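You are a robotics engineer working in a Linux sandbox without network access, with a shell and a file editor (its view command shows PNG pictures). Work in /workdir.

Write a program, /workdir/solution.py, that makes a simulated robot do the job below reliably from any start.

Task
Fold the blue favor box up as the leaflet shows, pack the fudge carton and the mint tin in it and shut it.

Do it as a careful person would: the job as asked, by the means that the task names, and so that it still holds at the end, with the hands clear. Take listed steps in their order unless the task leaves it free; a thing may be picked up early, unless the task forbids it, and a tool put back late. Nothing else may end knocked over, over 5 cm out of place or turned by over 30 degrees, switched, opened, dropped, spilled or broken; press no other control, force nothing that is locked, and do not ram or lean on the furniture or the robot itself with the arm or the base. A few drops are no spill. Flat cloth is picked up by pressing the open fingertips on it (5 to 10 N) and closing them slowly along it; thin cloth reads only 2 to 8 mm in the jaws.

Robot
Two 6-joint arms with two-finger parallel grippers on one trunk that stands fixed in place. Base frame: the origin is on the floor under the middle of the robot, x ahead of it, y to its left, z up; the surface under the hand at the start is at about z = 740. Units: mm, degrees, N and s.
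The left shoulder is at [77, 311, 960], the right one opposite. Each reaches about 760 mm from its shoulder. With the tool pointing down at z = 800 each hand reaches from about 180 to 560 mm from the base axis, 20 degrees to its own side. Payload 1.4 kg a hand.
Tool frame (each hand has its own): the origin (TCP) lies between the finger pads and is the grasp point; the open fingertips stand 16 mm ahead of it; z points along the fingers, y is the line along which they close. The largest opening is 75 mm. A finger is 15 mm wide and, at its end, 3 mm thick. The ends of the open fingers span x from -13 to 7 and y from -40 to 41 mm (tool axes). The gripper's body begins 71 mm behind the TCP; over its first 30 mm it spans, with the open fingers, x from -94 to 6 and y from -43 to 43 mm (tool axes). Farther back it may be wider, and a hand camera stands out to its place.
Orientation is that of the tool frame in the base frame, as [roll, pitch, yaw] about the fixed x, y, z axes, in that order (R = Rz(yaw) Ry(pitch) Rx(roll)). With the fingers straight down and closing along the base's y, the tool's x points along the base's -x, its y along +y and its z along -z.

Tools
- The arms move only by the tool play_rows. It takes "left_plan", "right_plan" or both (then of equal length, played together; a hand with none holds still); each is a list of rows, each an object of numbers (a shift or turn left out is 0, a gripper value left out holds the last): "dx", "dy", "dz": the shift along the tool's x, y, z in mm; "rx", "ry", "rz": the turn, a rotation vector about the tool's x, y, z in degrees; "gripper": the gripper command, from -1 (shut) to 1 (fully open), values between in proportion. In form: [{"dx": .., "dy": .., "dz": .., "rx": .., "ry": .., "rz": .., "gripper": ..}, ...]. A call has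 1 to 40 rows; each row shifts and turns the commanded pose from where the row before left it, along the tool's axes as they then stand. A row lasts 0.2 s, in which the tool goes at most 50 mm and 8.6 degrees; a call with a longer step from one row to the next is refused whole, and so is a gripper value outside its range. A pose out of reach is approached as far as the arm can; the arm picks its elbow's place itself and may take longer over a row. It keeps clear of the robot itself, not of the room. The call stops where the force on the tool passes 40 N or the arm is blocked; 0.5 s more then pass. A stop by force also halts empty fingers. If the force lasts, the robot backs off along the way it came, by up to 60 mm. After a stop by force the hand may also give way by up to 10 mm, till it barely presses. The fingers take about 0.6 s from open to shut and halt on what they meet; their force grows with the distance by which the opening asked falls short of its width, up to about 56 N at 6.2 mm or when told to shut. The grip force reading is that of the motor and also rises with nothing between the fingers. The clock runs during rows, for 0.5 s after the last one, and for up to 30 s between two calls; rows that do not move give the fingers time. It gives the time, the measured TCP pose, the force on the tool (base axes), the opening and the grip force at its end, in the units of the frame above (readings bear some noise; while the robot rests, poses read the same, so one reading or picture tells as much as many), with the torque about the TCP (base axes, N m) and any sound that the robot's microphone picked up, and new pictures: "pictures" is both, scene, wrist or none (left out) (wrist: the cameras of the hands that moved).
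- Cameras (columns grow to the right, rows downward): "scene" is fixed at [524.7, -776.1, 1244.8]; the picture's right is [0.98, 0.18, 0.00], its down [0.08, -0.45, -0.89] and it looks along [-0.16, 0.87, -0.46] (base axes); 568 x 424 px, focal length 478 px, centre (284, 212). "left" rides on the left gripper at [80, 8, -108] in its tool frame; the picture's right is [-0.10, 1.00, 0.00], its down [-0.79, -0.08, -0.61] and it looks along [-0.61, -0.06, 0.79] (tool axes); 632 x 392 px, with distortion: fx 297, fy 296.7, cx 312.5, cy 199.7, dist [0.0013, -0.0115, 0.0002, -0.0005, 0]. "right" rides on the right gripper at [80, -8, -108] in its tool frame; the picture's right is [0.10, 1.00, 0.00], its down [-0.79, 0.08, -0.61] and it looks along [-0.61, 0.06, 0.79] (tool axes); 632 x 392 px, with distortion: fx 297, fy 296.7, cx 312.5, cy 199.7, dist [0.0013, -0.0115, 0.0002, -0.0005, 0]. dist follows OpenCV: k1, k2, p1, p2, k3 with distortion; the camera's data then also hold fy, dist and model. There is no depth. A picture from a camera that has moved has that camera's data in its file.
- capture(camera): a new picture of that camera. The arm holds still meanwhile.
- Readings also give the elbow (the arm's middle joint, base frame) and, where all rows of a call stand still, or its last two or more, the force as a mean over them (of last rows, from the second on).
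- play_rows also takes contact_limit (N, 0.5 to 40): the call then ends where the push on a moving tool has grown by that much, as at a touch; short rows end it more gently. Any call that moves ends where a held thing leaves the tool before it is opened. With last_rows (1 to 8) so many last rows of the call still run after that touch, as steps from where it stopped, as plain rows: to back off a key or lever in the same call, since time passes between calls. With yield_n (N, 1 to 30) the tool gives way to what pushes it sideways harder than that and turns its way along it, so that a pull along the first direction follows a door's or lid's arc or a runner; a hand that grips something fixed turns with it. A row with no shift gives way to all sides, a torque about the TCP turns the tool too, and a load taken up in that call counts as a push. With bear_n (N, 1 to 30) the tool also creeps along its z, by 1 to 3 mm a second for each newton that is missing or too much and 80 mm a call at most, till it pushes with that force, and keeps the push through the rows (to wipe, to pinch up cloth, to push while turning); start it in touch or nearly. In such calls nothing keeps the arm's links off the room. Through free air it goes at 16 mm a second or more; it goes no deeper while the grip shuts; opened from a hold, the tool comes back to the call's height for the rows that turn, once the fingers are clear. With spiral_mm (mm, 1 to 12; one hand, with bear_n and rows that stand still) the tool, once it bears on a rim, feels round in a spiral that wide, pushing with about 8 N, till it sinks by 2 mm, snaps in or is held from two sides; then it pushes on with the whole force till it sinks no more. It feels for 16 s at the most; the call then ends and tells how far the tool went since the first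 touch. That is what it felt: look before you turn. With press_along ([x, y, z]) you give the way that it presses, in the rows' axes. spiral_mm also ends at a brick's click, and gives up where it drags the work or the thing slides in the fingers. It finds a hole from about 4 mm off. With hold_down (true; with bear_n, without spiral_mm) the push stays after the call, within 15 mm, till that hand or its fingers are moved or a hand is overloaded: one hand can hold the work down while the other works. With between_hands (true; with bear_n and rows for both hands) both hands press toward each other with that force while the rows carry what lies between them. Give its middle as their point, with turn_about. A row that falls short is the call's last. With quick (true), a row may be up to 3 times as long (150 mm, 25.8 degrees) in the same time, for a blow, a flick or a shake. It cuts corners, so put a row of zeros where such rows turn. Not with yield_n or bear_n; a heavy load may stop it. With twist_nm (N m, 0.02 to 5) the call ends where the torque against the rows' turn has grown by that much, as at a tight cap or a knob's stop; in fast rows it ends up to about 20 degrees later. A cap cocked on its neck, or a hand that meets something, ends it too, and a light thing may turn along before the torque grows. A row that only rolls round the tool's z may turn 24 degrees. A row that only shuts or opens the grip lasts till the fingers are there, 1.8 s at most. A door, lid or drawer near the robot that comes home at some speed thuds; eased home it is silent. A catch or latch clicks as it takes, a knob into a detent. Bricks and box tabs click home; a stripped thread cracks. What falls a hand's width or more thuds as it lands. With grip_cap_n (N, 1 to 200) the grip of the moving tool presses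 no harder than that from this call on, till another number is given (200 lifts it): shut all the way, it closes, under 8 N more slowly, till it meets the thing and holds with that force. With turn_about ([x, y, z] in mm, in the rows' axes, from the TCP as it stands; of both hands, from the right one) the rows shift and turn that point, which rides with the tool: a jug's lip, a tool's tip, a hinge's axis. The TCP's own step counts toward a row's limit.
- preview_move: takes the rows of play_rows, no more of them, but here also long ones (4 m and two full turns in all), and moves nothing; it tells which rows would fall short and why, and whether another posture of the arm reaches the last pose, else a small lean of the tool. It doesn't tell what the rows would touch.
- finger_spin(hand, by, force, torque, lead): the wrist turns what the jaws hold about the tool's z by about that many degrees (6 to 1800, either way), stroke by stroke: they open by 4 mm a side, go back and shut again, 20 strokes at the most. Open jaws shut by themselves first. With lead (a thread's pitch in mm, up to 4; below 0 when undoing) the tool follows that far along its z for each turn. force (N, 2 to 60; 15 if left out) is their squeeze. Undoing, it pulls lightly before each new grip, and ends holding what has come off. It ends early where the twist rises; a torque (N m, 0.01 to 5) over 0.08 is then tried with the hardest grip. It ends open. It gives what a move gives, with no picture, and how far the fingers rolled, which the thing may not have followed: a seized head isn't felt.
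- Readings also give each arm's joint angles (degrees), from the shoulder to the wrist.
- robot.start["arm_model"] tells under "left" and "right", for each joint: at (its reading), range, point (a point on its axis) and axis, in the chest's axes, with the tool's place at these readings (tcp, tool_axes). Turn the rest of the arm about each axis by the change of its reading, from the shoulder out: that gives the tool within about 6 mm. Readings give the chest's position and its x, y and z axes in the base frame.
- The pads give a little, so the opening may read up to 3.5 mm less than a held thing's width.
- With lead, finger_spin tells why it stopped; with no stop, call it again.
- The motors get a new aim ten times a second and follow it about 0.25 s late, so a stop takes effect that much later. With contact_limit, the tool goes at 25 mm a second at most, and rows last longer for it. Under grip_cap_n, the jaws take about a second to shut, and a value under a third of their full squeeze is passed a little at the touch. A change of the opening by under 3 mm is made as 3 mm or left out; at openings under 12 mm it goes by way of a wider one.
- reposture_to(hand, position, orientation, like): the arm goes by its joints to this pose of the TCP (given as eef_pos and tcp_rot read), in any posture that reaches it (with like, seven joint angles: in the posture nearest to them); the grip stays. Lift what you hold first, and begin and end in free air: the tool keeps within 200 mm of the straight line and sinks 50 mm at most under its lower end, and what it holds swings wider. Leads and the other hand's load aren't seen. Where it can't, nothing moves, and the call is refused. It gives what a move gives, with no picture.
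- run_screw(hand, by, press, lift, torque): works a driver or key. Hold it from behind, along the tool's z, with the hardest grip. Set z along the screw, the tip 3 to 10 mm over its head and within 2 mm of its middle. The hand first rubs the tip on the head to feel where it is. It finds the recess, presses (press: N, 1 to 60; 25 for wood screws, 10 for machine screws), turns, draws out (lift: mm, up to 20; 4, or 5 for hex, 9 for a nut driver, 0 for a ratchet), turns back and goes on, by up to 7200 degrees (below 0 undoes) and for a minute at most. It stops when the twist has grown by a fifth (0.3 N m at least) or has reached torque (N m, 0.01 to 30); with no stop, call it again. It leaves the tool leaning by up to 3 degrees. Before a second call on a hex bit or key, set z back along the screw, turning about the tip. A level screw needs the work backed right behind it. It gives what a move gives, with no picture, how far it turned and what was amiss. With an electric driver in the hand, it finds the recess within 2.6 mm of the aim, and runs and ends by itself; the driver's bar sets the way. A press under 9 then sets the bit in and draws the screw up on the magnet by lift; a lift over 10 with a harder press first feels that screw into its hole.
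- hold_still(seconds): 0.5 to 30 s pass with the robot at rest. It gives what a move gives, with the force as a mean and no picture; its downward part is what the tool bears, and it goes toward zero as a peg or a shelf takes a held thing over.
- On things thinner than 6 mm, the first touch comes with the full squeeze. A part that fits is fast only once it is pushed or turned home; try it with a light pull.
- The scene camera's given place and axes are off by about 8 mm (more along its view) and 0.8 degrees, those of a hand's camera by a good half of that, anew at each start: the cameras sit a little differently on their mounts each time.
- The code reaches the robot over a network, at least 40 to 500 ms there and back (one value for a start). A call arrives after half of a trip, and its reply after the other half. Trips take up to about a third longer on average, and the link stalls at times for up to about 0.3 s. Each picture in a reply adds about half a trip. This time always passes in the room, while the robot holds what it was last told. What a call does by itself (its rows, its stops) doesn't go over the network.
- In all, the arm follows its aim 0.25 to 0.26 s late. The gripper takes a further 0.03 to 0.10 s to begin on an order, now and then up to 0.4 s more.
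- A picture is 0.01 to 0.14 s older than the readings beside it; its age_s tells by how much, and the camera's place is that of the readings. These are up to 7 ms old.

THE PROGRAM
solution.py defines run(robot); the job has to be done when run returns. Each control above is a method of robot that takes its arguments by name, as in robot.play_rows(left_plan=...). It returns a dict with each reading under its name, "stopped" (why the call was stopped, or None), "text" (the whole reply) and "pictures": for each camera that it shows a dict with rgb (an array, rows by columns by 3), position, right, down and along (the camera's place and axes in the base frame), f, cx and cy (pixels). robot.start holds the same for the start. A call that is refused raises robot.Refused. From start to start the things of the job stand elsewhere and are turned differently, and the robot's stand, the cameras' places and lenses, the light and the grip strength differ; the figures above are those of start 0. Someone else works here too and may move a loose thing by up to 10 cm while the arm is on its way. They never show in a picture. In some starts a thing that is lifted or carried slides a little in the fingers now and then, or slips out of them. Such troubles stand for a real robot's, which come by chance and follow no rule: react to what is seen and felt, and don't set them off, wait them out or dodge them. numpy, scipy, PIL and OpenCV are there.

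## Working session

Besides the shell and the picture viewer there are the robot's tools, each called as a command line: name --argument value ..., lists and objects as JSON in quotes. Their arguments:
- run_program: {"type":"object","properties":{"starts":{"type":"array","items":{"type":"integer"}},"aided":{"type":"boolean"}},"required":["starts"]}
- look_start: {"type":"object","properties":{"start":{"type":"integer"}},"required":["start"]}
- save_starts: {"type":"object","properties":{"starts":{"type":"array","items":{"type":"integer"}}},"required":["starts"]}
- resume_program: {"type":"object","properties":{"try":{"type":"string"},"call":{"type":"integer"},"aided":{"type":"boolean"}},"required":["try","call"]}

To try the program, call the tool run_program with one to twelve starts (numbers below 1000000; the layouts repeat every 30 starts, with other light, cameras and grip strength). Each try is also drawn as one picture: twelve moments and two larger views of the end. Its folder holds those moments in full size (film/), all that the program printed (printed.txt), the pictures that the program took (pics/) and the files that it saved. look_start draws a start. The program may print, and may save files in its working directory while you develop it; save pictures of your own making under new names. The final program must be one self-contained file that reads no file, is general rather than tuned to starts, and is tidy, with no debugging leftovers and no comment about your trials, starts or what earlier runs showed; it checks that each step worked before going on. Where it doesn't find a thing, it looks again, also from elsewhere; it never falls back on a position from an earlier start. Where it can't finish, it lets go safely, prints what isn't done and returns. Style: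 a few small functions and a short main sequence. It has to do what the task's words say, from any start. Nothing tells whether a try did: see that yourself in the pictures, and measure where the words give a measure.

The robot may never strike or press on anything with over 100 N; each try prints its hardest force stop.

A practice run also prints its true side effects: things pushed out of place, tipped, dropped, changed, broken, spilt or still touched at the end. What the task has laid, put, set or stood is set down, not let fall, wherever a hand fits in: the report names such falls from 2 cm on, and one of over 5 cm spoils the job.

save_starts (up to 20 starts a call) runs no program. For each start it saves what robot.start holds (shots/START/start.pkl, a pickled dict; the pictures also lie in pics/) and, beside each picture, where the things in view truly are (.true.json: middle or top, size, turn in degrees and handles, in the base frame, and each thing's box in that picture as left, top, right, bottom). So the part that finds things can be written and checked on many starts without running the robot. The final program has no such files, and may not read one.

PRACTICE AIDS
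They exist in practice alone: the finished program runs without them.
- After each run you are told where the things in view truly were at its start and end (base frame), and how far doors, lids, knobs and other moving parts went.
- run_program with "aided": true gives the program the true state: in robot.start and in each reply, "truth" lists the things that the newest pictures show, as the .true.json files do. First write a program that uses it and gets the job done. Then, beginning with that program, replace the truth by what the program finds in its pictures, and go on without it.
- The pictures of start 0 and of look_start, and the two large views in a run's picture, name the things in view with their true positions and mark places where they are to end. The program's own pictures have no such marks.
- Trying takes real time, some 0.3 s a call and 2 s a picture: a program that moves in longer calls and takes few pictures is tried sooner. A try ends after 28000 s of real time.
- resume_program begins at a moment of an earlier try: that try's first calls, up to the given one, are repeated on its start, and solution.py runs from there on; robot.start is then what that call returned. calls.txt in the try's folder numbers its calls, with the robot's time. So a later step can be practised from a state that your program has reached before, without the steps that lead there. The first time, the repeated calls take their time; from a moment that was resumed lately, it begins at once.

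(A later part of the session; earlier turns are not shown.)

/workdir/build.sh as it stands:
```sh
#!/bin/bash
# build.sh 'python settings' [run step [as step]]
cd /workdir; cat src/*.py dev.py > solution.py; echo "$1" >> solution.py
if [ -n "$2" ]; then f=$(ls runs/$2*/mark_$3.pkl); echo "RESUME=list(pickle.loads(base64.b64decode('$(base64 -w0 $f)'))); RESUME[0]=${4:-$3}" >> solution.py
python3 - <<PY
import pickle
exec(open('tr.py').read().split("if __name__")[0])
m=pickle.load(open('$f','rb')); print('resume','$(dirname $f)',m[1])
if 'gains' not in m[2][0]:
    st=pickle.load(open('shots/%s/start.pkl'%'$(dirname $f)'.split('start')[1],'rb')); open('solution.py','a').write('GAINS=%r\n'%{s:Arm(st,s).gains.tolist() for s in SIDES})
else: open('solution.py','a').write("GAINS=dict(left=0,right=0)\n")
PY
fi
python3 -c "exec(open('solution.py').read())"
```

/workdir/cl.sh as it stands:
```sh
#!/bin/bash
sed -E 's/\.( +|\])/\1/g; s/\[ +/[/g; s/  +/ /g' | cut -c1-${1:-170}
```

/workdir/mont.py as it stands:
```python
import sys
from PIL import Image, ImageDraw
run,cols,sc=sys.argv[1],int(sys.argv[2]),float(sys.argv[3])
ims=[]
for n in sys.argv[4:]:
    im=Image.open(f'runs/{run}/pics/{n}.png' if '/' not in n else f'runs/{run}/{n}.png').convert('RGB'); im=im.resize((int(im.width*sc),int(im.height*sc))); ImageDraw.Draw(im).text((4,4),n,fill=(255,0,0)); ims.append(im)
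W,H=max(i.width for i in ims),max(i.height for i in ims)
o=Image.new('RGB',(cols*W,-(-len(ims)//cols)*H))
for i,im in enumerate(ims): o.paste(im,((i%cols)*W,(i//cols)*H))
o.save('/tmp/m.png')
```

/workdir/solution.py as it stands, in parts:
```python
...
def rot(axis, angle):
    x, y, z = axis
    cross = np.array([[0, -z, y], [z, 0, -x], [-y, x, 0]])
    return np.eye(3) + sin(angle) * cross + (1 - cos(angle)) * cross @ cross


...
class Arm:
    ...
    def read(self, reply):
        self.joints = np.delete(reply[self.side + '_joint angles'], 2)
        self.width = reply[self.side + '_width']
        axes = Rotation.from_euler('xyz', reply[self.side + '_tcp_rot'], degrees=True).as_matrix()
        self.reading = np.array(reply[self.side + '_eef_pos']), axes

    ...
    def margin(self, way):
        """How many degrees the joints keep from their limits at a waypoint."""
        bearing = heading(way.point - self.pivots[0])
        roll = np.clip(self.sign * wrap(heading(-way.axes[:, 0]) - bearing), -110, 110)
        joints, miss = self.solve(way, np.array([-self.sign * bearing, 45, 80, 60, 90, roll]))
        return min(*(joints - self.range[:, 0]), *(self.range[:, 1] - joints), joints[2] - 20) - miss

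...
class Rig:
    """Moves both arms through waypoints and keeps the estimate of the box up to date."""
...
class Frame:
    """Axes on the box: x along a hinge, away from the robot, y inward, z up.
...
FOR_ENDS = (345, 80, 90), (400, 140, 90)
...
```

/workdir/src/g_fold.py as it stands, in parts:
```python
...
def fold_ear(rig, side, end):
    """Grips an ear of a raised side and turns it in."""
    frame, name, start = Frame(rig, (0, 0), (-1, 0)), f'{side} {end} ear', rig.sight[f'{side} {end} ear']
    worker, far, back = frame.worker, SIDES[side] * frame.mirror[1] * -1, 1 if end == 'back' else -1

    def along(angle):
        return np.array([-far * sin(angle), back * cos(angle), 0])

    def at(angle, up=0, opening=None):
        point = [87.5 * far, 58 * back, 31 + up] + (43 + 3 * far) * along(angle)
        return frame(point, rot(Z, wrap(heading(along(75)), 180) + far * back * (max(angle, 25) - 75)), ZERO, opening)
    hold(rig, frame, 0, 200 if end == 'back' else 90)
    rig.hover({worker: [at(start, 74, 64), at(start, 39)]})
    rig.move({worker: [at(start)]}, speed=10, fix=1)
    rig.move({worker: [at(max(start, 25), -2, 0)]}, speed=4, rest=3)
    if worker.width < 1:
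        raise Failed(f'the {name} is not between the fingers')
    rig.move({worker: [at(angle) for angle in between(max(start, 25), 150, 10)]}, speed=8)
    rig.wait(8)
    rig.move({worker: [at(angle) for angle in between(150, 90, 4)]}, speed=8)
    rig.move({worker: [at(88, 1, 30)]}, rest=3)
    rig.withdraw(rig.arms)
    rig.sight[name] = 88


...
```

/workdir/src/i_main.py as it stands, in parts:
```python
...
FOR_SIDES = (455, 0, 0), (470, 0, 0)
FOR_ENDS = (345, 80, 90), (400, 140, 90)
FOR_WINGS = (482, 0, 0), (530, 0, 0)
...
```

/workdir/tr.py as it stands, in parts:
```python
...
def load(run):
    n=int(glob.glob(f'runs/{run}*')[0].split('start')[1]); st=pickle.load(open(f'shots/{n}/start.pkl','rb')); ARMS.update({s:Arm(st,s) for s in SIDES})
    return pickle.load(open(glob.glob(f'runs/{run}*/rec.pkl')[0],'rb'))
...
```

```bash
cd /workdir && ls runs/138_start334/ runs/138_start334/film runs/138_start334/pics | head -80; grep -n "^ *33[5-9]\|^ *34[0-2]" runs/138_start334/calls.txt | cut -c1-250
```

```text
runs/138_start334/:
calls.txt
film
film.png
log.txt
mark_1.pkl
mark_10.pkl
mark_11.pkl
mark_12.pkl
mark_13.pkl
mark_14.pkl
mark_15.pkl
mark_16.pkl
mark_17.pkl
mark_2.pkl
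mark_3.pkl
mark_4.pkl
mark_5.pkl
mark_6.pkl
mark_7.pkl
mark_8.pkl
mark_9.pkl
pics
printed.txt
rec.pkl
solution.py
wood.png

runs/138_start334/film:
00_0s.png
01_53s.png
02_91s.png
03_153s.png
04_244s.png
05_349s.png
06_548s.png
07_712s.png
08_882s.png
09_1087s.png
10_1276s.png
11_1550s.png

runs/138_start334/pics:
000_left.json
000_left.png
000_right.json
000_right.png
000_scene.json
000_scene.png
005_left.json
005_left.png
005_right.json
005_right.png
007_left.json
007_left.png
007_right.json
007_right.png
010_left.json
010_left.png
010_right.json
010_right.png
012_left.json
012_left.png
012_right.json
012_right.png
016_left.json
016_left.png
016_right.json
016_right.png
018_left.json
018_left.png
018_right.json
018_right.png
021_left.json
021_left.png
021_right.json
021_right.png
025_left.json
025_left.png
034_left.json
335:335 759.5 s play_rows
336:336 762.3 s play_rows
337:337 765.2 s play_rows
338:338 766.2 s play_rows
339:339 767.9 s play_rows
340:340 769.3 s play_rows
341:341 770.6 s play_rows
342:342 771.6 s play_rows
```

```bash
cd /workdir && ./build.sh "VERB=2; STOP=10; TRIES=1; WATCH=('hold','fold_ear')
def hold(rig,frame,*a):
    rig.make_room(frame.worker)
    rig.hover({frame.worker: [frame([0, -110, 120], lean(12), opening=75)]})" 138_start334 10
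```

```text
resume runs/138_start334 318
```

resume_program --try "runs/138_start334" --call 318 --aided true

```text
start 334: the program ran to its end; ended at 785 s after 34 calls; force stops 0; side effects: none; picture: runs/139_start334/film.png
truly, at the start (base frame, mm): blue favor box middle [451.0, -55.0, 741.0], turned 96.0 degrees; fudge carton middle [336.0, 266.0, 749.0], turned -107.0 degrees; blue favor box inside top [449.0, -55.0, 743.0], turned 96.0 degrees; mint tin middle [498.0, -258.0, 749.0], turned 154.0 degrees; blue favor box right back ear middle [353.0, 48.0, 741.0], turned to 0.0 degrees (shut 90.0, open 0.0); blue favor box right lid wing middle [270.0, 28.0, 741.0], turned to 0.0 degrees (shut 90.0, open 0.0); blue favor box right side middle [440.0, 56.0, 741.0], turned to -0.0 degrees (shut 90.0, open 0.0); blue favor box back wall middle [364.0, -64.0, 741.0], turned to -0.0 degrees (shut 90.0, open 0.0); blue favor box lid middle [282.0, -72.0, 741.0], turned to -0.0 degrees (shut 90.0, open 0.0); blue favor box right front ear middle [527.0, 65.0, 741.0], turned to -0.0 degrees (shut 90.0, open 0.0); blue favor box lid flap middle [205.0, -79.0, 741.0], turned to -0.0 degrees (shut 90.0, open 0.0); blue favor box front wall middle [538.0, -47.0, 741.0], turned to -0.0 degrees (shut 90.0, open 0.0); blue favor box left lid wing middle [289.0, -172.0, 741.0], turned to 0.0 degrees (shut 90.0, open 0.0); blue favor box wall top middle [566.0, -44.0, 741.0], turned to -0.0 degrees (shut 90.0, open 0.0); blue favor box left back ear middle [375.0, -175.0, 741.0], turned to 0.0 degrees (shut 90.0, open 0.0); blue favor box inner wall middle [595.0, -41.0, 741.0], turned to -0.0 degrees (shut 90.0, open 0.0)
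truly, at the end (base frame, mm): blue favor box middle [378.0, 99.0, 742.0], turned 177.0 degrees; fudge carton middle [333.0, 410.0, 749.0], turned 179.0 degrees; blue favor box inside top [378.0, 97.0, 743.0], turned 177.0 degrees; mint tin middle [377.0, -415.0, 749.0], turned 150.0 degrees; blue favor box right back ear middle [274.0, 21.0, 767.0], turned to -29.4 degrees (shut 90.0, open 0.0); blue favor box right lid wing middle [269.0, -68.0, 742.0], turned to 0.3 degrees (shut 90.0, open 0.0); blue favor box right side middle [292.0, 103.0, 767.0], turned to 91.0 degrees (shut 90.0, open 0.0); blue favor box back wall middle [374.0, 12.0, 742.0], turned to -0.0 degrees (shut 90.0, open 0.0); blue favor box lid middle [369.0, -70.0, 742.0], turned to -0.0 degrees (shut 90.0, open 0.0); blue favor box left back ear middle [433.0, 36.0, 767.0], turned to 86.3 degrees (shut 90.0, open 0.0); blue favor box wall top middle [381.0, 157.0, 793.0], turned to 79.8 degrees (shut 90.0, open 0.0); blue favor box lid flap middle [365.0, -147.0, 742.0], turned to 0.5 degrees (shut 90.0, open 0.0); blue favor box inner wall middle [381.0, 154.0, 769.0], turned to 99.2 degrees (shut 90.0, open 0.0); blue favor box left side middle [464.0, 94.0, 767.0], turned to 90.1 degrees (shut 90.0, open 0.0); blue favor box left lid wing middle [470.0, -78.0, 742.0], turned to 0.4 degrees (shut 90.0, open 0.0)
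truly, parts that move: blue favor box right back ear turns from 90 (shut) to 0 (open) degrees: 0 at the start, -67.6 to 0.1 on the way, -29.4 at the end; blue favor box right lid wing turns from 90 (shut) to 0 (open) degrees: 0 at the start, 0 to 0.4 on the way, 0.3 at the end; blue favor box right side turns from 90 (shut) to 0 (open) degrees: -0 at the start, -0 to 157.5 on the way, 91 at the end; blue favor box back wall turns from 90 (shut) to 0 (open) degrees: -0 at the start, -0.9 to 3.7 on the way, -0 at the end; blue favor box lid turns from 90 (shut) to 0 (open) degrees: -0 at the start, -0.1 to 1.1 on the way, -0 at the end; blue favor box right front ear turns from 90 (shut) to 0 (open) degrees: -0 at the start, -64 to 151.6 on the way, 89.6 at the end; blue favor box lid flap turns from 90 (shut) to 0 (open) degrees: -0 at the start, -0 to 0.5 on the way, 0.5 at the end; blue favor box front wall turns from 90 (shut) to 0 (open) degrees: -0 at the start, -0.4 to 90.5 on the way, 89.5 at the end
Trouble while trying to fold the right back ear: the right back ear is not between the fingers
Not done: fold the right back ear; fold the left lid wing; fold the right lid wing; fold the lid flap; fold the back wall; pack the fudge carton; pack the mint tin; fold the back wall, lid, lid flap
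```

```bash
cd /workdir && cat runs/139_start334/log.txt | ./cl.sh 260; python3 mont.py runs/139_start334 2 1 2>&1 | tail -2; ls runs/139_start334/pics | tail -12
```

```text
== 10 fold the right back ear call 318 t 0
 #320 step lr ok 0.83 [360 89 88] err [-1 2 1] wt=45/80 iw=47/99 rbe=-37/-37 2s
 #323 carry l ok 0.79 [360 89 88] err [-1 2 1] wt=45/80 iw=47/99 1s
 #332 bring lr ok 0.80 [344 81 90] err [-0 1 1] wt=46/80 iw=47/99 1s
 334 hold:2 l[3 -112 122] d[3 -2 2] w75 F[5 1 1] fw=90 wt=80 iw=99 ls=90 lfe=90 lbe=86 rs=91 rfe=90 rbe=-37 
 #335 hold l ok 0.87 [343 81 90] err [-1 1 1] wt=46/80 iw=47/99 1s
 336 fold_ear:12 l[-118 91 70] d[-6 1 -0] w64 F[0 0 3] 
 #337 fold_ear l ok 0.88 [344 82 90] err [-0 2 1] wt=46/80 iw=47/99 1s
 339 fold_ear:13 l[-113 91 32] d[-2 1 1] w64 F[-2 0 2] 
 340 fold_ear:14 l[-70 93 28] d[0 -1 -1] w0 F[-4 -6 0] rbe=-29 BOX[34 -19 0 -2]
 TROUBLE #340 the right back ear is not between the fingers ['step:1336', 'fold_ear:1074']
 TROUBLE #346 None gave up
END call 352 t 784.5 pics 5
        ~~~^^^^^^^^^^^^^^^^^^^^^^
ValueError: max() iterable argument is empty
370_right.json
370_right.png
373_left.json
373_left.png
382_left.json
382_left.png
382_right.json
382_right.png
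386_left.json
386_left.png
388_left.json
388_left.png
```

```bash
cd /workdir && sed -i "s/hold(rig, frame, 0, 200 if end == 'back' else 90)/hold(rig, frame, 0, 216 if end == 'back' else 90)/" src/g_fold.py && ./build.sh "VERB=2; STOP=10; TRIES=2; WATCH=('hold','fold_ear')" 138_start334 10 && cat > /tmp/mg.py <<'E'
import pickle
exec(open('/workdir/solution.py').read())
st=pickle.load(open('/workdir/shots/0/start.pkl','rb'))
class R: start=st
RESUME=None
rig=Rig(R)
for station in FOR_ENDS:
  for y in (200,216,230):
    out=[]
    for dx,dy,dt in product((-15,15),(-15,15),(-6,6)):
        rig.sight.state[:3]=np.array(station)+[dx,dy,dt]
        f=Frame(rig,(0,0),(-1,0)); away=rot(X,-35)@rot(Y,-5)
        out.append(min(f.holder.margin(f([0,y,z],away)) for z in (4,65,110)))
    print(station,y,np.round(out,1).tolist())
E
python3 /tmp/mg.py
```

```text
resume runs/138_start334 318
(345, 80, 90) 200 [34.0, 53.1, 34.9, 54.1, 41.6, 49.8, 42.4, 52.7]
(345, 80, 90) 216 [33.4, 51.0, 33.9, 54.0, 41.0, 47.9, 41.4, 51.0]
(345, 80, 90) 230 [33.2, 49.2, 33.2, 52.8, 40.8, 46.1, 40.7, 49.4]
(400, 140, 90) 200 [50.6, 51.6, 53.0, 53.3, 58.7, 46.8, 60.7, 48.3]
(400, 140, 90) 216 [49.2, 50.2, 51.2, 52.2, 57.3, 45.6, 59.2, 47.3]
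(400, 140, 90) 230 [48.1, 48.9, 49.8, 51.1, 56.3, 44.3, 57.9, 46.3]
```

resume_program --try "runs/138_start334" --call 318 --aided true

```text
start 334: the program ran to its end; ended at 799 s after 30 calls; force stops 0; side effects: none; picture: runs/140_start334/film.png
truly, at the start (base frame, mm): blue favor box middle [451.0, -55.0, 741.0], turned 96.0 degrees; fudge carton middle [336.0, 266.0, 749.0], turned -107.0 degrees; blue favor box inside top [449.0, -55.0, 743.0], turned 96.0 degrees; mint tin middle [498.0, -258.0, 749.0], turned 154.0 degrees; blue favor box right back ear middle [353.0, 48.0, 741.0], turned to 0.0 degrees (shut 90.0, open 0.0); blue favor box right lid wing middle [270.0, 28.0, 741.0], turned to 0.0 degrees (shut 90.0, open 0.0); blue favor box right side middle [440.0, 56.0, 741.0], turned to -0.0 degrees (shut 90.0, open 0.0); blue favor box back wall middle [364.0, -64.0, 741.0], turned to -0.0 degrees (shut 90.0, open 0.0); blue favor box lid middle [282.0, -72.0, 741.0], turned to -0.0 degrees (shut 90.0, open 0.0); blue favor box right front ear middle [527.0, 65.0, 741.0], turned to -0.0 degrees (shut 90.0, open 0.0); blue favor box lid flap middle [205.0, -79.0, 741.0], turned to -0.0 degrees (shut 90.0, open 0.0); blue favor box front wall middle [538.0, -47.0, 741.0], turned to -0.0 degrees (shut 90.0, open 0.0); blue favor box left lid wing middle [289.0, -172.0, 741.0], turned to 0.0 degrees (shut 90.0, open 0.0); blue favor box wall top middle [566.0, -44.0, 741.0], turned to -0.0 degrees (shut 90.0, open 0.0); blue favor box left back ear middle [375.0, -175.0, 741.0], turned to 0.0 degrees (shut 90.0, open 0.0); blue favor box inner wall middle [595.0, -41.0, 741.0], turned to -0.0 degrees (shut 90.0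, open 0.0)
truly, at the end (base frame, mm): blue favor box middle [342.0, 84.0, 742.0], turned 180.0 degrees; fudge carton middle [333.0, 410.0, 749.0], turned 179.0 degrees; blue favor box inside top [342.0, 82.0, 743.0], turned 180.0 degrees; mint tin middle [377.0, -415.0, 749.0], turned 150.0 degrees; blue favor box wall top middle [342.0, 143.0, 793.0], turned to 80.0 degrees (shut 90.0, open 0.0); blue favor box inner wall middle [342.0, 139.0, 769.0], turned to 99.1 degrees (shut 90.0, open 0.0); blue favor box front wall middle [342.0, 146.0, 767.0], turned to 89.5 degrees (shut 90.0, open 0.0); blue favor box left side middle [429.0, 84.0, 767.0], turned to 90.1 degrees (shut 90.0, open 0.0); blue favor box lid flap middle [342.0, -163.0, 742.0], turned to 0.5 degrees (shut 90.0, open 0.0); blue favor box right front ear middle [285.0, 142.0, 767.0], turned to 89.6 degrees (shut 90.0, open 0.0); blue favor box lid middle [342.0, -85.0, 742.0], turned to -0.0 degrees (shut 90.0, open 0.0); blue favor box left lid wing middle [443.0, -88.0, 742.0], turned to 0.4 degrees (shut 90.0, open 0.0); blue favor box left back ear middle [400.0, 24.0, 767.0], turned to 86.3 degrees (shut 90.0, open 0.0); blue favor box right side middle [256.0, 84.0, 767.0], turned to 90.1 degrees (shut 90.0, open 0.0); blue favor box back wall middle [342.0, -3.0, 742.0], turned to 0.0 degrees (shut 90.0, open 0.0); blue favor box right lid wing middle [242.0, -88.0, 742.0], turned to 0.4 degrees (shut 90.0, open 0.0)
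truly, parts that move: blue favor box right back ear turns from 90 (shut) to 0 (open) degrees: 0 at the start, -36.9 to 149.2 on the way, 88.5 at the end; blue favor box right lid wing turns from 90 (shut) to 0 (open) degrees: 0 at the start, 0 to 0.4 on the way, 0.4 at the end; blue favor box right side turns from 90 (shut) to 0 (open) degrees: -0 at the start, -0 to 91.1 on the way, 90.1 at the end; blue favor box back wall turns from 90 (shut) to 0 (open) degrees: -0 at the start, -0.6 to 0.8 on the way, 0 at the end; blue favor box lid turns from 90 (shut) to 0 (open) degrees: -0 at the start, -0.1 to 1.1 on the way, -0 at the end; blue favor box right front ear turns from 90 (shut) to 0 (open) degrees: -0 at the start, -0 to 89.6 on the way, 89.6 at the end; blue favor box lid flap turns from 90 (shut) to 0 (open) degrees: -0 at the start, -0 to 0.6 on the way, 0.5 at the end; blue favor box front wall turns from 90 (shut) to 0 (open) degrees: -0 at the start, -0 to 89.5 on the way, 89.5 at the end
```

```bash
cd /workdir && cat runs/140_start334/log.txt | ./cl.sh 200; ./build.sh "VERB=2; STOP=10; TRIES=2; WATCH=('hold','fold_ear')
_h=hold
def hold(rig,frame,x,y,*a): _h(rig,frame,x,238,*a)" 138_start334 10
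```

```text
== 10 fold the right back ear call 318 t 0
 #320 step lr ok 0.82 [360 89 88] err [-1 2 1] wt=45/80 iw=47/99 rbe=-37/-37 2s
 #323 carry l ok 0.78 [360 89 88] err [-1 2 1] wt=45/80 iw=47/99 1s
 #332 bring lr ok 0.79 [344 84 90] err [-0 2 -0] wt=46/80 iw=47/99 1s
 333 hold:3 r[-2 217 63] d[-2 1 -2] w0 F[-1 -0 2] l[2 -112 122] d[2 -2 2] w73 F[6 1 -0] fw=90 wt=80 iw=99 ls=90 lfe=90 lbe=86 rs=91 rfe=90 rbe=-37 
 #334 hold rl ok 0.67 [345 84 90] err [1 2 -0] fw=98/90 wt=44/80 iw=43/99 1s
 335 hold:5 r[-3 217 19] d[-3 1 -1] w0 F[1 1 2] 
 336 hold:6 r[-3 219 -3] d[-3 3 -7] w0 F[-1 1 16] 
 337 fold_ear:12 l[-118 89 71] d[-6 -1 1] w64 F[1 2 2] 
 #338 fold_ear l ok 0.88 [344 84 90] err [0 2 0] fw=98/90 wt=44/80 iw=43/99 1s
 340 fold_ear:13 l[-114 89 29] d[-2 -1 -2] w64 F[-0 -1 3] 
 341 fold_ear:14 l[-71 96 28] d[-1 2 -1] w2 F[-5 -4 1] rs=90 rbe=24 BOX[-2 -2 0 0]
 342 fold_ear:17 l[-66 17 30] d[1 -6 -1] w2 F[3 3 -3] rbe=148 BOX[0 0 1 0]
 344 fold_ear:19 l[-45 55 29] d[2 -3 -2] w2 F[-4 -3 0] rbe=91 
 345 fold_ear:20 l[-44 55 30] d[4 -5 -2] w30 F[-4 -4 1] rbe=88 BOX[0 0 -1 0]
 346 fold_ear:21 l[-42 57 111] d[6 -2 1] w30 F[0 -1 -2] r[-4 245 108] d[1 -0 -2] w0 F[0 -0 -2] 
 #348 step lr ok 0.80 [343 85 90] err [1 1 0] wt=43/80 iw=44/99 rbe=90/88 2s
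END call 348 t 798.5 pics 6
resume runs/138_start334 318
```

resume_program --try "runs/138_start334" --call 318 --aided true

```text
start 334: the program ran to its end; ended at 834 s after 49 calls; force stops 0; side effects: none; picture: runs/141_start334/film.png
truly, at the start (base frame, mm): blue favor box middle [451.0, -55.0, 741.0], turned 96.0 degrees; fudge carton middle [336.0, 266.0, 749.0], turned -107.0 degrees; blue favor box inside top [449.0, -55.0, 743.0], turned 96.0 degrees; mint tin middle [498.0, -258.0, 749.0], turned 154.0 degrees; blue favor box right back ear middle [353.0, 48.0, 741.0], turned to 0.0 degrees (shut 90.0, open 0.0); blue favor box right lid wing middle [270.0, 28.0, 741.0], turned to 0.0 degrees (shut 90.0, open 0.0); blue favor box right side middle [440.0, 56.0, 741.0], turned to -0.0 degrees (shut 90.0, open 0.0); blue favor box back wall middle [364.0, -64.0, 741.0], turned to -0.0 degrees (shut 90.0, open 0.0); blue favor box lid middle [282.0, -72.0, 741.0], turned to -0.0 degrees (shut 90.0, open 0.0); blue favor box right front ear middle [527.0, 65.0, 741.0], turned to -0.0 degrees (shut 90.0, open 0.0); blue favor box lid flap middle [205.0, -79.0, 741.0], turned to -0.0 degrees (shut 90.0, open 0.0); blue favor box front wall middle [538.0, -47.0, 741.0], turned to -0.0 degrees (shut 90.0, open 0.0); blue favor box left lid wing middle [289.0, -172.0, 741.0], turned to 0.0 degrees (shut 90.0, open 0.0); blue favor box wall top middle [566.0, -44.0, 741.0], turned to -0.0 degrees (shut 90.0, open 0.0); blue favor box left back ear middle [375.0, -175.0, 741.0], turned to 0.0 degrees (shut 90.0, open 0.0); blue favor box inner wall middle [595.0, -41.0, 741.0], turned to -0.0 degrees (shut 90.0, open 0.0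)
truly, at the end (base frame, mm): blue favor box middle [341.0, 84.0, 742.0], turned -180.0 degrees; fudge carton middle [333.0, 410.0, 749.0], turned 179.0 degrees; blue favor box inside top [341.0, 82.0, 743.0], turned -180.0 degrees; mint tin middle [377.0, -415.0, 749.0], turned 150.0 degrees; blue favor box right back ear middle [284.0, 24.0, 767.0], turned to 88.5 degrees (shut 90.0, open 0.0); blue favor box right side middle [255.0, 83.0, 767.0], turned to 90.4 degrees (shut 90.0, open 0.0); blue favor box wall top middle [341.0, 142.0, 793.0], turned to 80.0 degrees (shut 90.0, open 0.0); blue favor box left back ear middle [399.0, 24.0, 767.0], turned to 86.2 degrees (shut 90.0, open 0.0); blue favor box lid flap middle [342.0, -163.0, 741.0], turned to 0.0 degrees (shut 90.0, open 0.0); blue favor box back wall middle [342.0, -4.0, 742.0], turned to 0.1 degrees (shut 90.0, open 0.0); blue favor box inner wall middle [341.0, 138.0, 769.0], turned to 99.0 degrees (shut 90.0, open 0.0); blue favor box left side middle [428.0, 84.0, 767.0], turned to 90.1 degrees (shut 90.0, open 0.0); blue favor box left front ear middle [398.0, 142.0, 767.0], turned to 89.6 degrees (shut 90.0, open 0.0); blue favor box lid middle [342.0, -86.0, 742.0], turned to -0.1 degrees (shut 90.0, open 0.0); blue favor box right lid wing middle [241.0, -89.0, 742.0], turned to 0.5 degrees (shut 90.0, open 0.0); blue favor box left lid wing middle [443.0, -88.0, 742.0], turned to 0.4 degrees (shut 90.0, open 0.0)
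truly, parts that move: blue favor box right back ear turns from 90 (shut) to 0 (open) degrees: 0 at the start, -36.9 to 149.2 on the way, 88.5 at the end; blue favor box right lid wing turns from 90 (shut) to 0 (open) degrees: 0 at the start, 0 to 0.5 on the way, 0.5 at the end; blue favor box right side turns from 90 (shut) to 0 (open) degrees: -0 at the start, -0 to 91.1 on the way, 90.4 at the end; blue favor box back wall turns from 90 (shut) to 0 (open) degrees: -0 at the start, -0.6 to 0.9 on the way, 0.1 at the end; blue favor box lid turns from 90 (shut) to 0 (open) degrees: -0 at the start, -0.1 to 0.4 on the way, -0.1 at the end; blue favor box right front ear turns from 90 (shut) to 0 (open) degrees: -0 at the start, -0 to 89.6 on the way, 89.6 at the end; blue favor box lid flap turns from 90 (shut) to 0 (open) degrees: -0 at the start, -0 to 0.5 on the way, 0 at the end; blue favor box front wall turns from 90 (shut) to 0 (open) degrees: -0 at the start, -0 to 89.5 on the way, 89.5 at the end
Trouble while trying to fold the right back ear: a hand could not follow its path
Not done: fold the right back ear; fold the left lid wing; fold the right lid wing; fold the lid flap; fold the back wall; pack the fudge carton; pack the mint tin; fold the back wall, lid, lid flap
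```

```bash
cd /workdir && cat runs/141_start334/log.txt | ./cl.sh 200
```

```text
== 10 fold the right back ear call 318 t 0
 #320 step lr ok 0.81 [360 89 88] err [-1 2 1] wt=45/80 iw=47/99 rbe=-37/-37 2s
 #323 carry l ok 0.77 [360 89 88] err [-1 2 1] wt=45/80 iw=47/99 1s
 #332 bring lr ok 0.79 [343 85 90] err [-1 2 -0] wt=46/80 iw=47/99 1s
 333 hold:3 r[-2 240 63] d[-2 2 -2] w0 F[-0 0 2] l[3 -112 123] d[3 -2 3] w73 F[6 1 -1] fw=90 wt=80 iw=99 ls=90 lfe=90 lbe=86 rs=90 rfe=90 rbe=-37 
 #334 hold rl ok 0.66 [344 84 90] err [0 1 0] fw=98/90 wt=44/80 iw=43/99 1s
 335 hold:5 r[-2 240 18] d[-2 2 -2] w0 F[0 -0 2] 
 336 hold:6 r[-0 243 -2] d[-0 5 -6] w0 F[-0 0 17] 
 337 fold_ear:12 l[-118 88 69] d[-6 -2 -1] w64 F[1 1 2] 
 #338 fold_ear l ok 0.85 [345 85 90] err [1 2 0] fw=98/90 wt=44/80 iw=43/99 0s
 ! ("left hand out of reach, approached as far as the arm can: row 2 (row 2: the arm would meet the robot's body; short by 4.0 mm and 0.0 degrees)", [('left', [62.8, 34.0, 0.0, 98.6, 44.8, 87.8, -0.9]
 ('right', [5.7, 33.8, 0.0, 126.7, 11.5, 56.1, 12.7], [5.8, 37.3, 128.3, 9.4, 64.8, 11.3])])
 TROUBLE #339 a hand could not follow its path ['step:1336', 'fold_ear:1071', '_move:1411', 'move:603', 'play:594']
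 ! ("left hand out of reach, approached as far as the arm can: row 1 (row 1: the arm would meet the robot's body; short by 11.0 mm and 1.0 degrees)", [('left', [62.8, 34.1, 0.0, 98.9, 44.1, 87.8, -0.6
 ('right', [5.6, 33.8, 0.0, 126.6, 11.4, 53.5, 13.1], [5.7, 33.8, 126.8, 11.5, 56.1, 12.8])])
 #347 step lr ok 0.85 [344 83 90] err [-0 1 -0] wt=44/80 iw=45/99 rbe=-39/-37 1s
 348 hold:3 r[-1 237 63] d[-1 -1 -2] w0 F[-0 0 2] l[3 -110 123] d[3 -0 3] w75 F[6 2 -1] BOX[0 1 0 0]
 #349 hold rl ok 0.65 [344 83 90] err [-0 1 0] fw=98/90 wt=41/80 iw=39/99 1s
 350 hold:5 r[-1 237 19] d[-1 -1 -1] w0 F[0 -0 3] 
 351 hold:6 r[-1 241 -3] d[-1 3 -7] w0 F[1 -1 16] 
 352 fold_ear:12 l[-117 92 66] d[-5 2 -4] w64 F[-0 2 3] 
 #353 fold_ear l ok 0.89 [344 84 90] err [0 2 0] fw=98/90 wt=41/80 iw=39/99 0s
 355 fold_ear:13 l[-116 89 29] d[-3 0 -2] w64 F[3 6 -3] 
 356 fold_ear:14 l[-68 103 32] d[2 9 3] w2 F[-6 -5 2] rbe=24 BOX[-3 -2 0 0]
 357 fold_ear:17 l[-63 11 33] d[5 -12 2] w2 F[5 1 1] rbe=149 
 359 fold_ear:19 l[-38 56 33] d[10 -2 2] w2 F[-3 -4 1] rbe=91 BOX[0 0 1 0]
 360 fold_ear:20 l[-39 56 34] d[8 -4 2] w30 F[-5 -5 2] rbe=88 BOX[0 0 -1 0]
 361 fold_ear:21 l[-39 55 113] d[9 -4 3] w30 F[-0 1 -4] r[-2 267 110] d[3 -0 -0] w0 F[0 -1 -3] 
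 TROUBLE #361 None gave up
END call 367 t 833.6 pics 8
```

```bash
cd /workdir && sed -i "s/hold(rig, frame, 0, 216 if end == 'back' else 90)/hold(rig, frame, 0, 200 if end == 'back' else 90)/" src/g_fold.py && ./build.sh "VERB=2; STOP=10; TRIES=1; WATCH=('hold','fold_ear')
def fold_ear2(rig, side='right', end='back'):
    frame=Frame(rig,(0,0),(-1,0)); worker=frame.worker
    hold(rig,frame,0,200)
    for end in 'back','front':
      far, back = SIDES[side] * frame.mirror[1] * -1, 1 if end == 'back' else -1
      along=lambda angle: np.array([-far * sin(angle), back * cos(angle), 0])
      def at(angle, up=0, opening=None):
        point = [87.5 * far, 58 * back, 31 + up] + (43 + 3 * far) * along(angle)
        return frame(point, rot(Z, wrap(heading(along(75)), 180) + far * back * (max(angle, 25) - 75)), ZERO, opening)
      for y,t in (65,90),(80,90),(80,84),(80,96),(96,90),(112,90):
        for start in -37,-20:
          out=[]
          for x in range(315,375,8):
            rig.sight.state[:3]=x,y,t
            import copy; w=copy.deepcopy(worker); way=at(start)
            for l in range(12,0,-1): c=w.advance(way,1/l)
            p,a=w.chain(c[0])[:2]; p0,a0=worker.sent
            row=dict(zip(('dx','dy','dz','rx','ry','rz'),np.r_[(p-p0)@a0,rotvec(a0.T@a)].tolist()))
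            r=rig.robot.preview_move(left_plan=[row])['text']; m=re.search('body; short by ([0-9.]+)',r)
            out.append(m[1] if m else 'ok')
          log(end,y,t,start,out)
    log(r); raise Done
STEPS[9]=('x',fold_ear2)" 138_start334 10
```

```text
resume runs/138_start334 318
```

resume_program --try "runs/138_start334" --call 318 --aided true

```text
start 334: the program ran to its end; ended at 779 s after 196 calls; force stops 0; side effects: fv box lid is still touched; picture: runs/142_start334/film.png
truly, at the start (base frame, mm): blue favor box middle [451.0, -55.0, 741.0], turned 96.0 degrees; fudge carton middle [336.0, 266.0, 749.0], turned -107.0 degrees; blue favor box inside top [449.0, -55.0, 743.0], turned 96.0 degrees; mint tin middle [498.0, -258.0, 749.0], turned 154.0 degrees; blue favor box right back ear middle [353.0, 48.0, 741.0], turned to 0.0 degrees (shut 90.0, open 0.0); blue favor box right lid wing middle [270.0, 28.0, 741.0], turned to 0.0 degrees (shut 90.0, open 0.0); blue favor box right side middle [440.0, 56.0, 741.0], turned to -0.0 degrees (shut 90.0, open 0.0); blue favor box back wall middle [364.0, -64.0, 741.0], turned to -0.0 degrees (shut 90.0, open 0.0); blue favor box lid middle [282.0, -72.0, 741.0], turned to -0.0 degrees (shut 90.0, open 0.0); blue favor box right front ear middle [527.0, 65.0, 741.0], turned to -0.0 degrees (shut 90.0, open 0.0); blue favor box lid flap middle [205.0, -79.0, 741.0], turned to -0.0 degrees (shut 90.0, open 0.0); blue favor box front wall middle [538.0, -47.0, 741.0], turned to -0.0 degrees (shut 90.0, open 0.0); blue favor box left lid wing middle [289.0, -172.0, 741.0], turned to 0.0 degrees (shut 90.0, open 0.0); blue favor box wall top middle [566.0, -44.0, 741.0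], turned to -0.0 degrees (shut 90.0, open 0.0); blue favor box left back ear middle [375.0, -175.0, 741.0], turned to 0.0 degrees (shut 90.0, open 0.0); blue favor box inner wall middle [595.0, -41.0, 741.0], turned to -0.0 degrees (shut 90.0, open 0.0)
truly, at the end (base frame, mm): blue favor box middle [361.0, 87.0, 742.0], turned 177.0 degrees; fudge carton middle [333.0, 410.0, 749.0], turned 179.0 degrees; blue favor box inside top [361.0, 85.0, 743.0], turned 177.0 degrees; mint tin middle [377.0, -415.0, 749.0], turned 150.0 degrees; blue favor box lid flap middle [350.0, -160.0, 742.0], turned to 0.5 degrees (shut 90.0, open 0.0); blue favor box lid middle [353.0, -82.0, 741.0], turned to 0.4 degrees (shut 90.0, open 0.0); blue favor box wall top middle [363.0, 145.0, 793.0], turned to 79.9 degrees (shut 90.0, open 0.0); blue favor box right lid wing middle [253.0, -81.0, 742.0], turned to 0.3 degrees (shut 90.0, open 0.0); blue favor box left lid wing middle [454.0, -90.0, 742.0], turned to 0.4 degrees (shut 90.0, open 0.0); blue favor box front wall middle [363.0, 149.0, 767.0], turned to 89.5 degrees (shut 90.0, open 0.0); blue favor box inner wall middle [363.0, 142.0, 769.0], turned to 99.2 degrees (shut 90.0, open 0.0); blue favor box back wall middle [357.0, 0.0, 742.0], turned to -0.5 degrees (shut 90.0, open 0.0); blue favor box left front ear middle [420.0, 143.0, 767.0], turned to 89.6 degrees (shut 90.0, open 0.0); blue favor box right back ear middle [254.0, 11.0, 768.0], turned to -36.9 degrees (shut 90.0, open 0.0); blue favor box left back ear middle [416.0, 24.0, 767.0], turned to 86.5 degrees (shut 90.0, open 0.0); blue favor box left side middle [447.0, 83.0, 767.0], turned to 90.1 degrees (shut 90.0, open 0.0)
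truly, parts that move: blue favor box right back ear turns from 90 (shut) to 0 (open) degrees: 0 at the start, -36.9 to 0 on the way, -36.9 at the end; blue favor box right lid wing turns from 90 (shut) to 0 (open) degrees: 0 at the start, 0 to 0.3 on the way, 0.3 at the end; blue favor box right side turns from 90 (shut) to 0 (open) degrees: -0 at the start, -0 to 91.1 on the way, 91.1 at the end; blue favor box back wall turns from 90 (shut) to 0 (open) degrees: -0 at the start, -0.6 to -0 on the way, -0.5 at the end; blue favor box lid turns from 90 (shut) to 0 (open) degrees: -0 at the start, -0 to 0.4 on the way, 0.4 at the end; blue favor box right front ear turns from 90 (shut) to 0 (open) degrees: -0 at the start, -0 to 89.6 on the way, 89.6 at the end; blue favor box lid flap turns from 90 (shut) to 0 (open) degrees: -0 at the start, -0 to 0.5 on the way, 0.5 at the end; blue favor box front wall turns from 90 (shut) to 0 (open) degrees: -0 at the start, -0 to 89.5 on the way, 89.5 at the end
```

```bash
cd /workdir && cat runs/142_start334/log.txt | cut -c1-400; cat runs/142_start334/printed.txt
```

```text
== 10 x call 318 t 0
    319 hold:3 r[ -3. 201.  59.] d[-3.  1. -6.] w0 F[ 1. -1.  1.] l[   5. -113.  117.] d[ 5. -3. -3.] w75 F[0. 1. 3.] fw=90 wt=80 iw=99 ls=90 lfe=90 lbe=86 rs=91 rfe=90 rbe=-37 
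  #320 hold rl ok 0.69 [360.  89.  88.] err [-1.  2.  1.] fw=98/90 wt=44/80 iw=43/99 1s
    321 hold:5 r[ -4. 201.  15.] d[-4.  1. -5.] w0 F[1. 0. 2.] 
    322 hold:6 r[ -3. 203.  -3.] d[-3.  3. -7.] w0 F[ 1. -0. 15.] 
back 65 90 -37 ['44.0', '34.0', '23.0', '13.0', 'ok', 'ok', 'ok', 'ok']
back 65 90 -20 ['32.0', '21.0', '9.0', 'ok', 'ok', 'ok', 'ok', 'ok']
back 80 90 -37 ['43.0', '32.0', '21.0', '11.0', 'ok', 'ok', 'ok', 'ok']
back 80 90 -20 ['30.0', '19.0', '7.0', 'ok', 'ok', 'ok', 'ok', 'ok']
back 80 84 -37 ['52.0', '42.0', '30.0', '18.0', '5.0', 'ok', 'ok', 'ok']
back 80 84 -20 ['41.0', '29.0', '17.0', '4.0', 'ok', 'ok', 'ok', 'ok']
back 80 96 -37 ['27.0', '17.0', '5.0', 'ok', 'ok', 'ok', 'ok', 'ok']
back 80 96 -20 ['13.0', 'ok', 'ok', 'ok', 'ok', 'ok', 'ok', 'ok']
back 96 90 -37 ['36.0', '25.0', '14.0', 'ok', 'ok', 'ok', 'ok', 'ok']
back 96 90 -20 ['21.0', '11.0', 'ok', 'ok', 'ok', 'ok', 'ok', 'ok']
back 112 90 -37 ['33.0', '23.0', '12.0', 'ok', 'ok', 'ok', 'ok', 'ok']
back 112 90 -20 ['21.0', '8.0', 'ok', 'ok', 'ok', 'ok', 'ok', 'ok']
front 65 90 -37 ['16.0', '9.0', 'ok', 'ok', 'ok', 'ok', 'ok', 'ok']
front 65 90 -20 ['7.0', 'ok', 'ok', 'ok', 'ok', 'ok', 'ok', 'ok']
front 80 90 -37 ['15.0', '8.0', 'ok', 'ok', 'ok', 'ok', 'ok', 'ok']
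front 80 90 -20 ['5.0', 'ok', 'ok', 'ok', 'ok', 'ok', 'ok', 'ok']
front 80 84 -37 ['3.0', 'ok', 'ok', 'ok', 'ok', 'ok', 'ok', 'ok']
front 80 84 -20 ['ok', 'ok', 'ok', 'ok', 'ok', 'ok', 'ok', 'ok']
front 80 96 -37 ['26.0', '19.0', '11.0', '3.0', 'ok', 'ok', 'ok', 'ok']
front 80 96 -20 ['17.0', '10.0', 'ok', 'ok', 'ok', 'ok', 'ok', 'ok']
front 96 90 -37 ['15.0', '7.0', 'ok', 'ok', 'ok', 'ok', 'ok', 'ok']
front 96 90 -20 ['5.0', 'ok', 'ok', 'ok', 'ok', 'ok', 'ok', 'ok']
front 112 90 -37 ['14.0', '7.0', 'ok', 'ok', 'ok', 'ok', 'ok', 'ok']
front 112 90 -20 ['4.0', 'ok', 'ok', 'ok', 'ok', 'ok', 'ok', 'ok']
every row is in reach
END call 322 t 731.3 pics 1
```

```bash
cd /workdir && sed -i "s/^FOR_ENDS = (345, 80, 90), (400, 140, 90)/FOR_ENDS = (368, 105, 90), (400, 140, 90)/" src/i_main.py && grep -n "FOR_ENDS =" src/i_main.py && ./build.sh "VERB=2; WATCH=('lift','meet','fold_ear')"
```

```text
7:FOR_ENDS = (368, 105, 90), (400, 140, 90)
```

run_program --starts '[334,350,351,352,353,354,355,356,357,358,359,360]' --aided true

```text
start 334: the program ran to its end; ended at 1416 s after 621 calls; force stops 1, the hardest at 40 N; side effects: none; picture: runs/143_start334/film.png
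truly, at the start (base frame, mm): blue favor box middle [451.0, -55.0, 741.0], turned 96.0 degrees; fudge carton middle [336.0, 266.0, 749.0], turned -107.0 degrees; blue favor box inside top [449.0, -55.0, 743.0], turned 96.0 degrees; mint tin middle [498.0, -258.0, 749.0], turned 154.0 degrees; blue favor box right back ear middle [353.0, 48.0, 741.0], turned to 0.0 degrees (shut 90.0, open 0.0); blue favor box right lid wing middle [270.0, 28.0, 741.0], turned to 0.0 degrees (shut 90.0, open 0.0); blue favor box right side middle [440.0, 56.0, 741.0], turned to -0.0 degrees (shut 90.0, open 0.0); blue favor box back wall middle [364.0, -64.0, 741.0], turned to -0.0 degrees (shut 90.0, open 0.0); blue favor box lid middle [282.0, -72.0, 741.0], turned to -0.0 degrees (shut 90.0, open 0.0); blue favor box right front ear middle [527.0, 65.0, 741.0], turned to -0.0 degrees (shut 90.0, open 0.0); blue favor box lid flap middle [205.0, -79.0, 741.0], turned to -0.0 degrees (shut 90.0, open 0.0); blue favor box front wall middle [538.0, -47.0, 741.0], turned to -0.0 degrees (shut 90.0, open 0.0); blue favor box left lid wing middle [289.0, -172.0, 741.0], turned to 0.0 degrees (shut 90.0, open 0.0); blue favor box wall top middle [566.0, -44.0, 741.0], turned to -0.0 degrees (shut 90.0, open 0.0); blue favor box left back ear middle [375.0, -175.0, 741.0], turned to 0.0 degrees (shut 90.0, open 0.0); blue favor box inner wall middle [595.0, -41.0, 741.0], turned to -0.0 degrees (shut 90.0, open 0.0)
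truly, at the end (base frame, mm): blue favor box wall top middle [361.0, 98.0, 792.0], turned to 92.1 degrees (shut 90.0, open 0.0); blue favor box front wall middle [361.0, 102.0, 767.0], turned to 89.4 degrees (shut 90.0, open 0.0); blue favor box inner wall middle [362.0, 94.0, 767.0], turned to 87.1 degrees (shut 90.0, open 0.0); blue favor box lid flap middle [362.0, 90.0, 767.0], turned to 85.3 degrees (shut 90.0, open 0.0); blue favor box back wall middle [374.0, -22.0, 767.0], turned to 87.6 degrees (shut 90.0, open 0.0); blue favor box lid middle [368.0, 33.0, 790.0], turned to 94.4 degrees (shut 90.0, open 0.0); blue favor box left lid wing middle [448.0, 43.0, 772.0], turned to 93.2 degrees (shut 90.0, open 0.0); blue favor box left side middle [453.0, 49.0, 767.0], turned to 90.5 degrees (shut 90.0, open 0.0); blue favor box right lid wing middle [287.0, 27.0, 772.0], turned to 92.9 degrees (shut 90.0, open 0.0); blue favor box right side middle [281.0, 31.0, 767.0], turned to 89.6 degrees (shut 90.0, open 0.0); leaflet middle [795.0, -102.0, 873.0], turned -93.0 degrees
truly, parts that move: blue favor box right back ear turns from 90 (shut) to 0 (open) degrees: 0 at the start, -36.1 to 148.3 on the way, 89.4 at the end; blue favor box right lid wing turns from 90 (shut) to 0 (open) degrees: 0 at the start, 0 to 157.4 on the way, 92.9 at the end; blue favor box right side turns from 90 (shut) to 0 (open) degrees: -0 at the start, -0 to 148.7 on the way, 89.6 at the end; blue favor box back wall turns from 90 (shut) to 0 (open) degrees: -0 at the start, -2.6 to 90.5 on the way, 87.6 at the end; blue favor box lid turns from 90 (shut) to 0 (open) degrees: -0 at the start, -0.5 to 94.4 on the way, 94.4 at the end; blue favor box right front ear turns from 90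 (shut) to 0 (open) degrees: -0 at the start, -36.2 to 150 on the way, 89.6 at the end; blue favor box lid flap turns from 90 (shut) to 0 (open) degrees: -0 at the start, -0 to 106.1 on the way, 85.3 at the end; blue favor box front wall turns from 90 (shut) to 0 (open) degrees: -0 at the start, -0 to 90.5 on the way, 89.4 at the end
Trouble while trying to fold the back wall: stopped in row 3 (left hand): the force on the tool passed its limit at 40 N (the readings are from after the stop); the commanded pose is now the measured one
The box is folded, packed and shut.

start 350: the program ran to its end; ended at 1573 s after 602 calls; force stops 0; side effects: none; picture: runs/143_start350/film.png
truly, at the start (base frame, mm): blue favor box middle [388.0, -5.0, 741.0], turned -120.0 degrees; fudge carton middle [573.0, 102.0, 749.0], turned 73.0 degrees; blue favor box inside top [389.0, -5.0, 743.0], turned -120.0 degrees; mint tin middle [283.0, -232.0, 749.0], turned 17.0 degrees; blue favor box right back ear middle [407.0, -145.0, 741.0], turned to 0.0 degrees (shut 90.0, open 0.0); blue favor box right side middle [331.0, -102.0, 741.0], turned to -0.0 degrees (shut 90.0, open 0.0); blue favor box right lid wing middle [486.0, -178.0, 741.0], turned to 0.0 degrees (shut 90.0, open 0.0); blue favor box right front ear middle [256.0, -58.0, 741.0], turned to -0.0 degrees (shut 90.0, open 0.0); blue favor box back wall middle [463.0, -48.0, 741.0], turned to -0.0 degrees (shut 90.0, open 0.0); blue favor box lid middle [534.0, -89.0, 741.0], turned to -0.0 degrees (shut 90.0, open 0.0); blue favor box front wall middle [312.0, 39.0, 741.0], turned to -0.0 degrees (shut 90.0, open 0.0); blue favor box wall top middle [287.0, 54.0, 741.0], turned to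 -0.0 degrees (shut 90.0, open 0.0); blue favor box lid flap middle [601.0, -128.0, 741.0], turned to 0.0 degrees (shut 90.0, open 0.0); blue favor box inner wall middle [263.0, 68.0, 741.0], turned to -0.0 degrees (shut 90.0, open 0.0); blue favor box left back ear middle [519.0, 49.0, 741.0], turned to 0.0 degrees (shut 90.0, open 0.0); blue favor box left side middle [444.0, 92.0, 741.0], turned to -0.0 degrees (shut 90.0, open 0.0)
truly, at the end (base frame, mm): blue favor box wall top middle [353.0, 108.0, 792.0], turned to 94.3 degrees (shut 90.0, open 0.0); blue favor box front wall middle [353.0, 111.0, 767.0], turned to 89.5 degrees (shut 90.0, open 0.0); blue favor box inner wall middle [354.0, 104.0, 767.0], turned to 84.9 degrees (shut 90.0, open 0.0); blue favor box lid flap middle [354.0, 100.0, 768.0], turned to 85.6 degrees (shut 90.0, open 0.0); blue favor box back wall middle [372.0, -12.0, 767.0], turned to 87.6 degrees (shut 90.0, open 0.0); blue favor box lid middle [363.0, 43.0, 791.0], turned to 94.1 degrees (shut 90.0, open 0.0); blue favor box left lid wing middle [444.0, 58.0, 772.0], turned to 90.9 degrees (shut 90.0, open 0.0); blue favor box left side middle [448.0, 64.0, 767.0], turned to 89.8 degrees (shut 90.0, open 0.0); blue favor box right lid wing middle [282.0, 33.0, 772.0], turned to 91.7 degrees (shut 90.0, open 0.0); blue favor box right side middle [277.0, 37.0, 767.0], turned to 89.8 degrees (shut 90.0, open 0.0)
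truly, parts that move: blue favor box right back ear turns from 90 (shut) to 0 (open) degrees: 0 at the start, -66 to 149 on the way, 89.5 at the end; blue favor box right side turns from 90 (shut) to 0 (open) degrees: -0 at the start, -0 to 157.1 on the way, 89.8 at the end; blue favor box right lid wing turns from 90 (shut) to 0 (open) degrees: 0 at the start, 0 to 155.5 on the way, 91.7 at the end; blue favor box right front ear turns from 90 (shut) to 0 (open) degrees: -0 at the start, -63.3 to 150.6 on the way, 89.6 at the end; blue favor box back wall turns from 90 (shut) to 0 (open) degrees: -0 at the start, -4.4 to 90.5 on the way, 87.6 at the end; blue favor box lid turns from 90 (shut) to 0 (open) degrees: -0 at the start, -0.2 to 94.1 on the way, 94.1 at the end; blue favor box front wall turns from 90 (shut) to 0 (open) degrees: -0 at the start, -0 to 90.5 on the way, 89.5 at the end; blue favor box wall top turns from 90 (shut) to 0 (open) degrees: -0 at the start, -0 to 98.6 on the way, 94.3 at the end
Trouble while trying to fold the lid flap: the panel slipped off the finger
The box is folded, packed and shut.

start 351: the program ran to its end; ended at 1416 s after 665 calls; force stops 0; side effects: none; picture: runs/143_start351/film.png
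truly, at the start (base frame, mm): blue favor box middle [372.0, -105.0, 741.0], turned 16.0 degrees; fudge carton middle [462.0, 191.0, 749.0], turned 29.0 degrees; blue favor box inside top [372.0, -104.0, 743.0], turned 16.0 degrees; mint tin middle [380.0, -440.0, 749.0], turned -63.0 degrees; blue favor box lid flap middle [304.0, 132.0, 741.0], turned to 0.0 degrees (shut 90.0, open 0.0); blue favor box left front ear middle [289.0, -220.0, 741.0], turned to -0.0 degrees (shut 90.0, open 0.0); blue favor box right lid wing middle [422.0, 88.0, 741.0], turned to 0.0 degrees (shut 90.0, open 0.0); blue favor box inner wall middle [412.0, -244.0, 741.0], turned to -0.0 degrees (shut 90.0, open 0.0); blue favor box lid middle [326.0, 58.0, 741.0], turned to -0.0 degrees (shut 90.0, open 0.0); blue favor box wall top middle [404.0, -217.0, 741.0], turned to -0.0 degrees (shut 90.0, open 0.0)
truly, at the end (base frame, mm): blue favor box wall top middle [358.0, 100.0, 793.0], turned to 87.0 degrees (shut 90.0, open 0.0); blue favor box front wall middle [357.0, 103.0, 767.0], turned to 89.4 degrees (shut 90.0, open 0.0); blue favor box inner wall middle [358.0, 96.0, 768.0], turned to 92.2 degrees (shut 90.0, open 0.0); blue favor box lid flap middle [359.0, 92.0, 768.0], turned to 85.8 degrees (shut 90.0, open 0.0); blue favor box back wall middle [374.0, -20.0, 767.0], turned to 87.6 degrees (shut 90.0, open 0.0); blue favor box lid middle [367.0, 35.0, 791.0], turned to 93.9 degrees (shut 90.0, open 0.0); blue favor box left side middle [451.0, 54.0, 767.0], turned to 91.1 degrees (shut 90.0, open 0.0); blue favor box right lid wing middle [285.0, 27.0, 772.0], turned to 91.0 degrees (shut 90.0, open 0.0); blue favor box right side middle [280.0, 31.0, 767.0],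 turned to 89.5 degrees (shut 90.0, open 0.0); leaflet middle [746.0, -211.0, 873.0], turned -84.0 degrees
truly, parts that move: blue favor box lid flap turns from 90 (shut) to 0 (open) degrees: 0 at the start, 0 to 104.1 on the way, 85.8 at the end; blue favor box left front ear turns from 90 (shut) to 0 (open) degrees: -0 at the start, -63.6 to 150.5 on the way, 89.6 at the end; blue favor box right lid wing turns from 90 (shut) to 0 (open) degrees: 0 at the start, 0 to 154.2 on the way, 91 at the end; blue favor box inner wall turns from 90 (shut) to 0 (open) degrees: -0 at the start, -1.6 to 112.1 on the way, 92.2 at the end; blue favor box lid turns from 90 (shut) to 0 (open) degrees: -0 at the start, -0.1 to 93.9 on the way, 93.9 at the end; blue favor box wall top turns from 90 (shut) to 0 (open) degrees: -0 at the start, -0 to 98.7 on the way, 87 at the end; blue favor box front wall turns from 90 (shut) to 0 (open) degrees: -0 at the start, -0.1 to 90.6 on the way, 89.4 at the end; blue favor box left side turns from 90 (shut) to 0 (open) degrees: -0 at the start, -0 to 157 on the way, 91.1 at the end
Trouble while trying to fold the right side: the panel slipped off the finger
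Trouble while trying to fold the front wall, wall top, inner wall: the panel slipped off the finger
Trouble while trying to fold the left lid wing: the panel slipped off the finger
Trouble while trying to fold the right lid wing: the panel slipped off the finger
Trouble while trying to fold the lid flap: the panel slipped off the finger
The box is folded, packed and shut.

start 352: the program ran to its end; ended at 1288 s after 578 calls; force stops 0; side effects: none; picture: runs/143_start352/film.png
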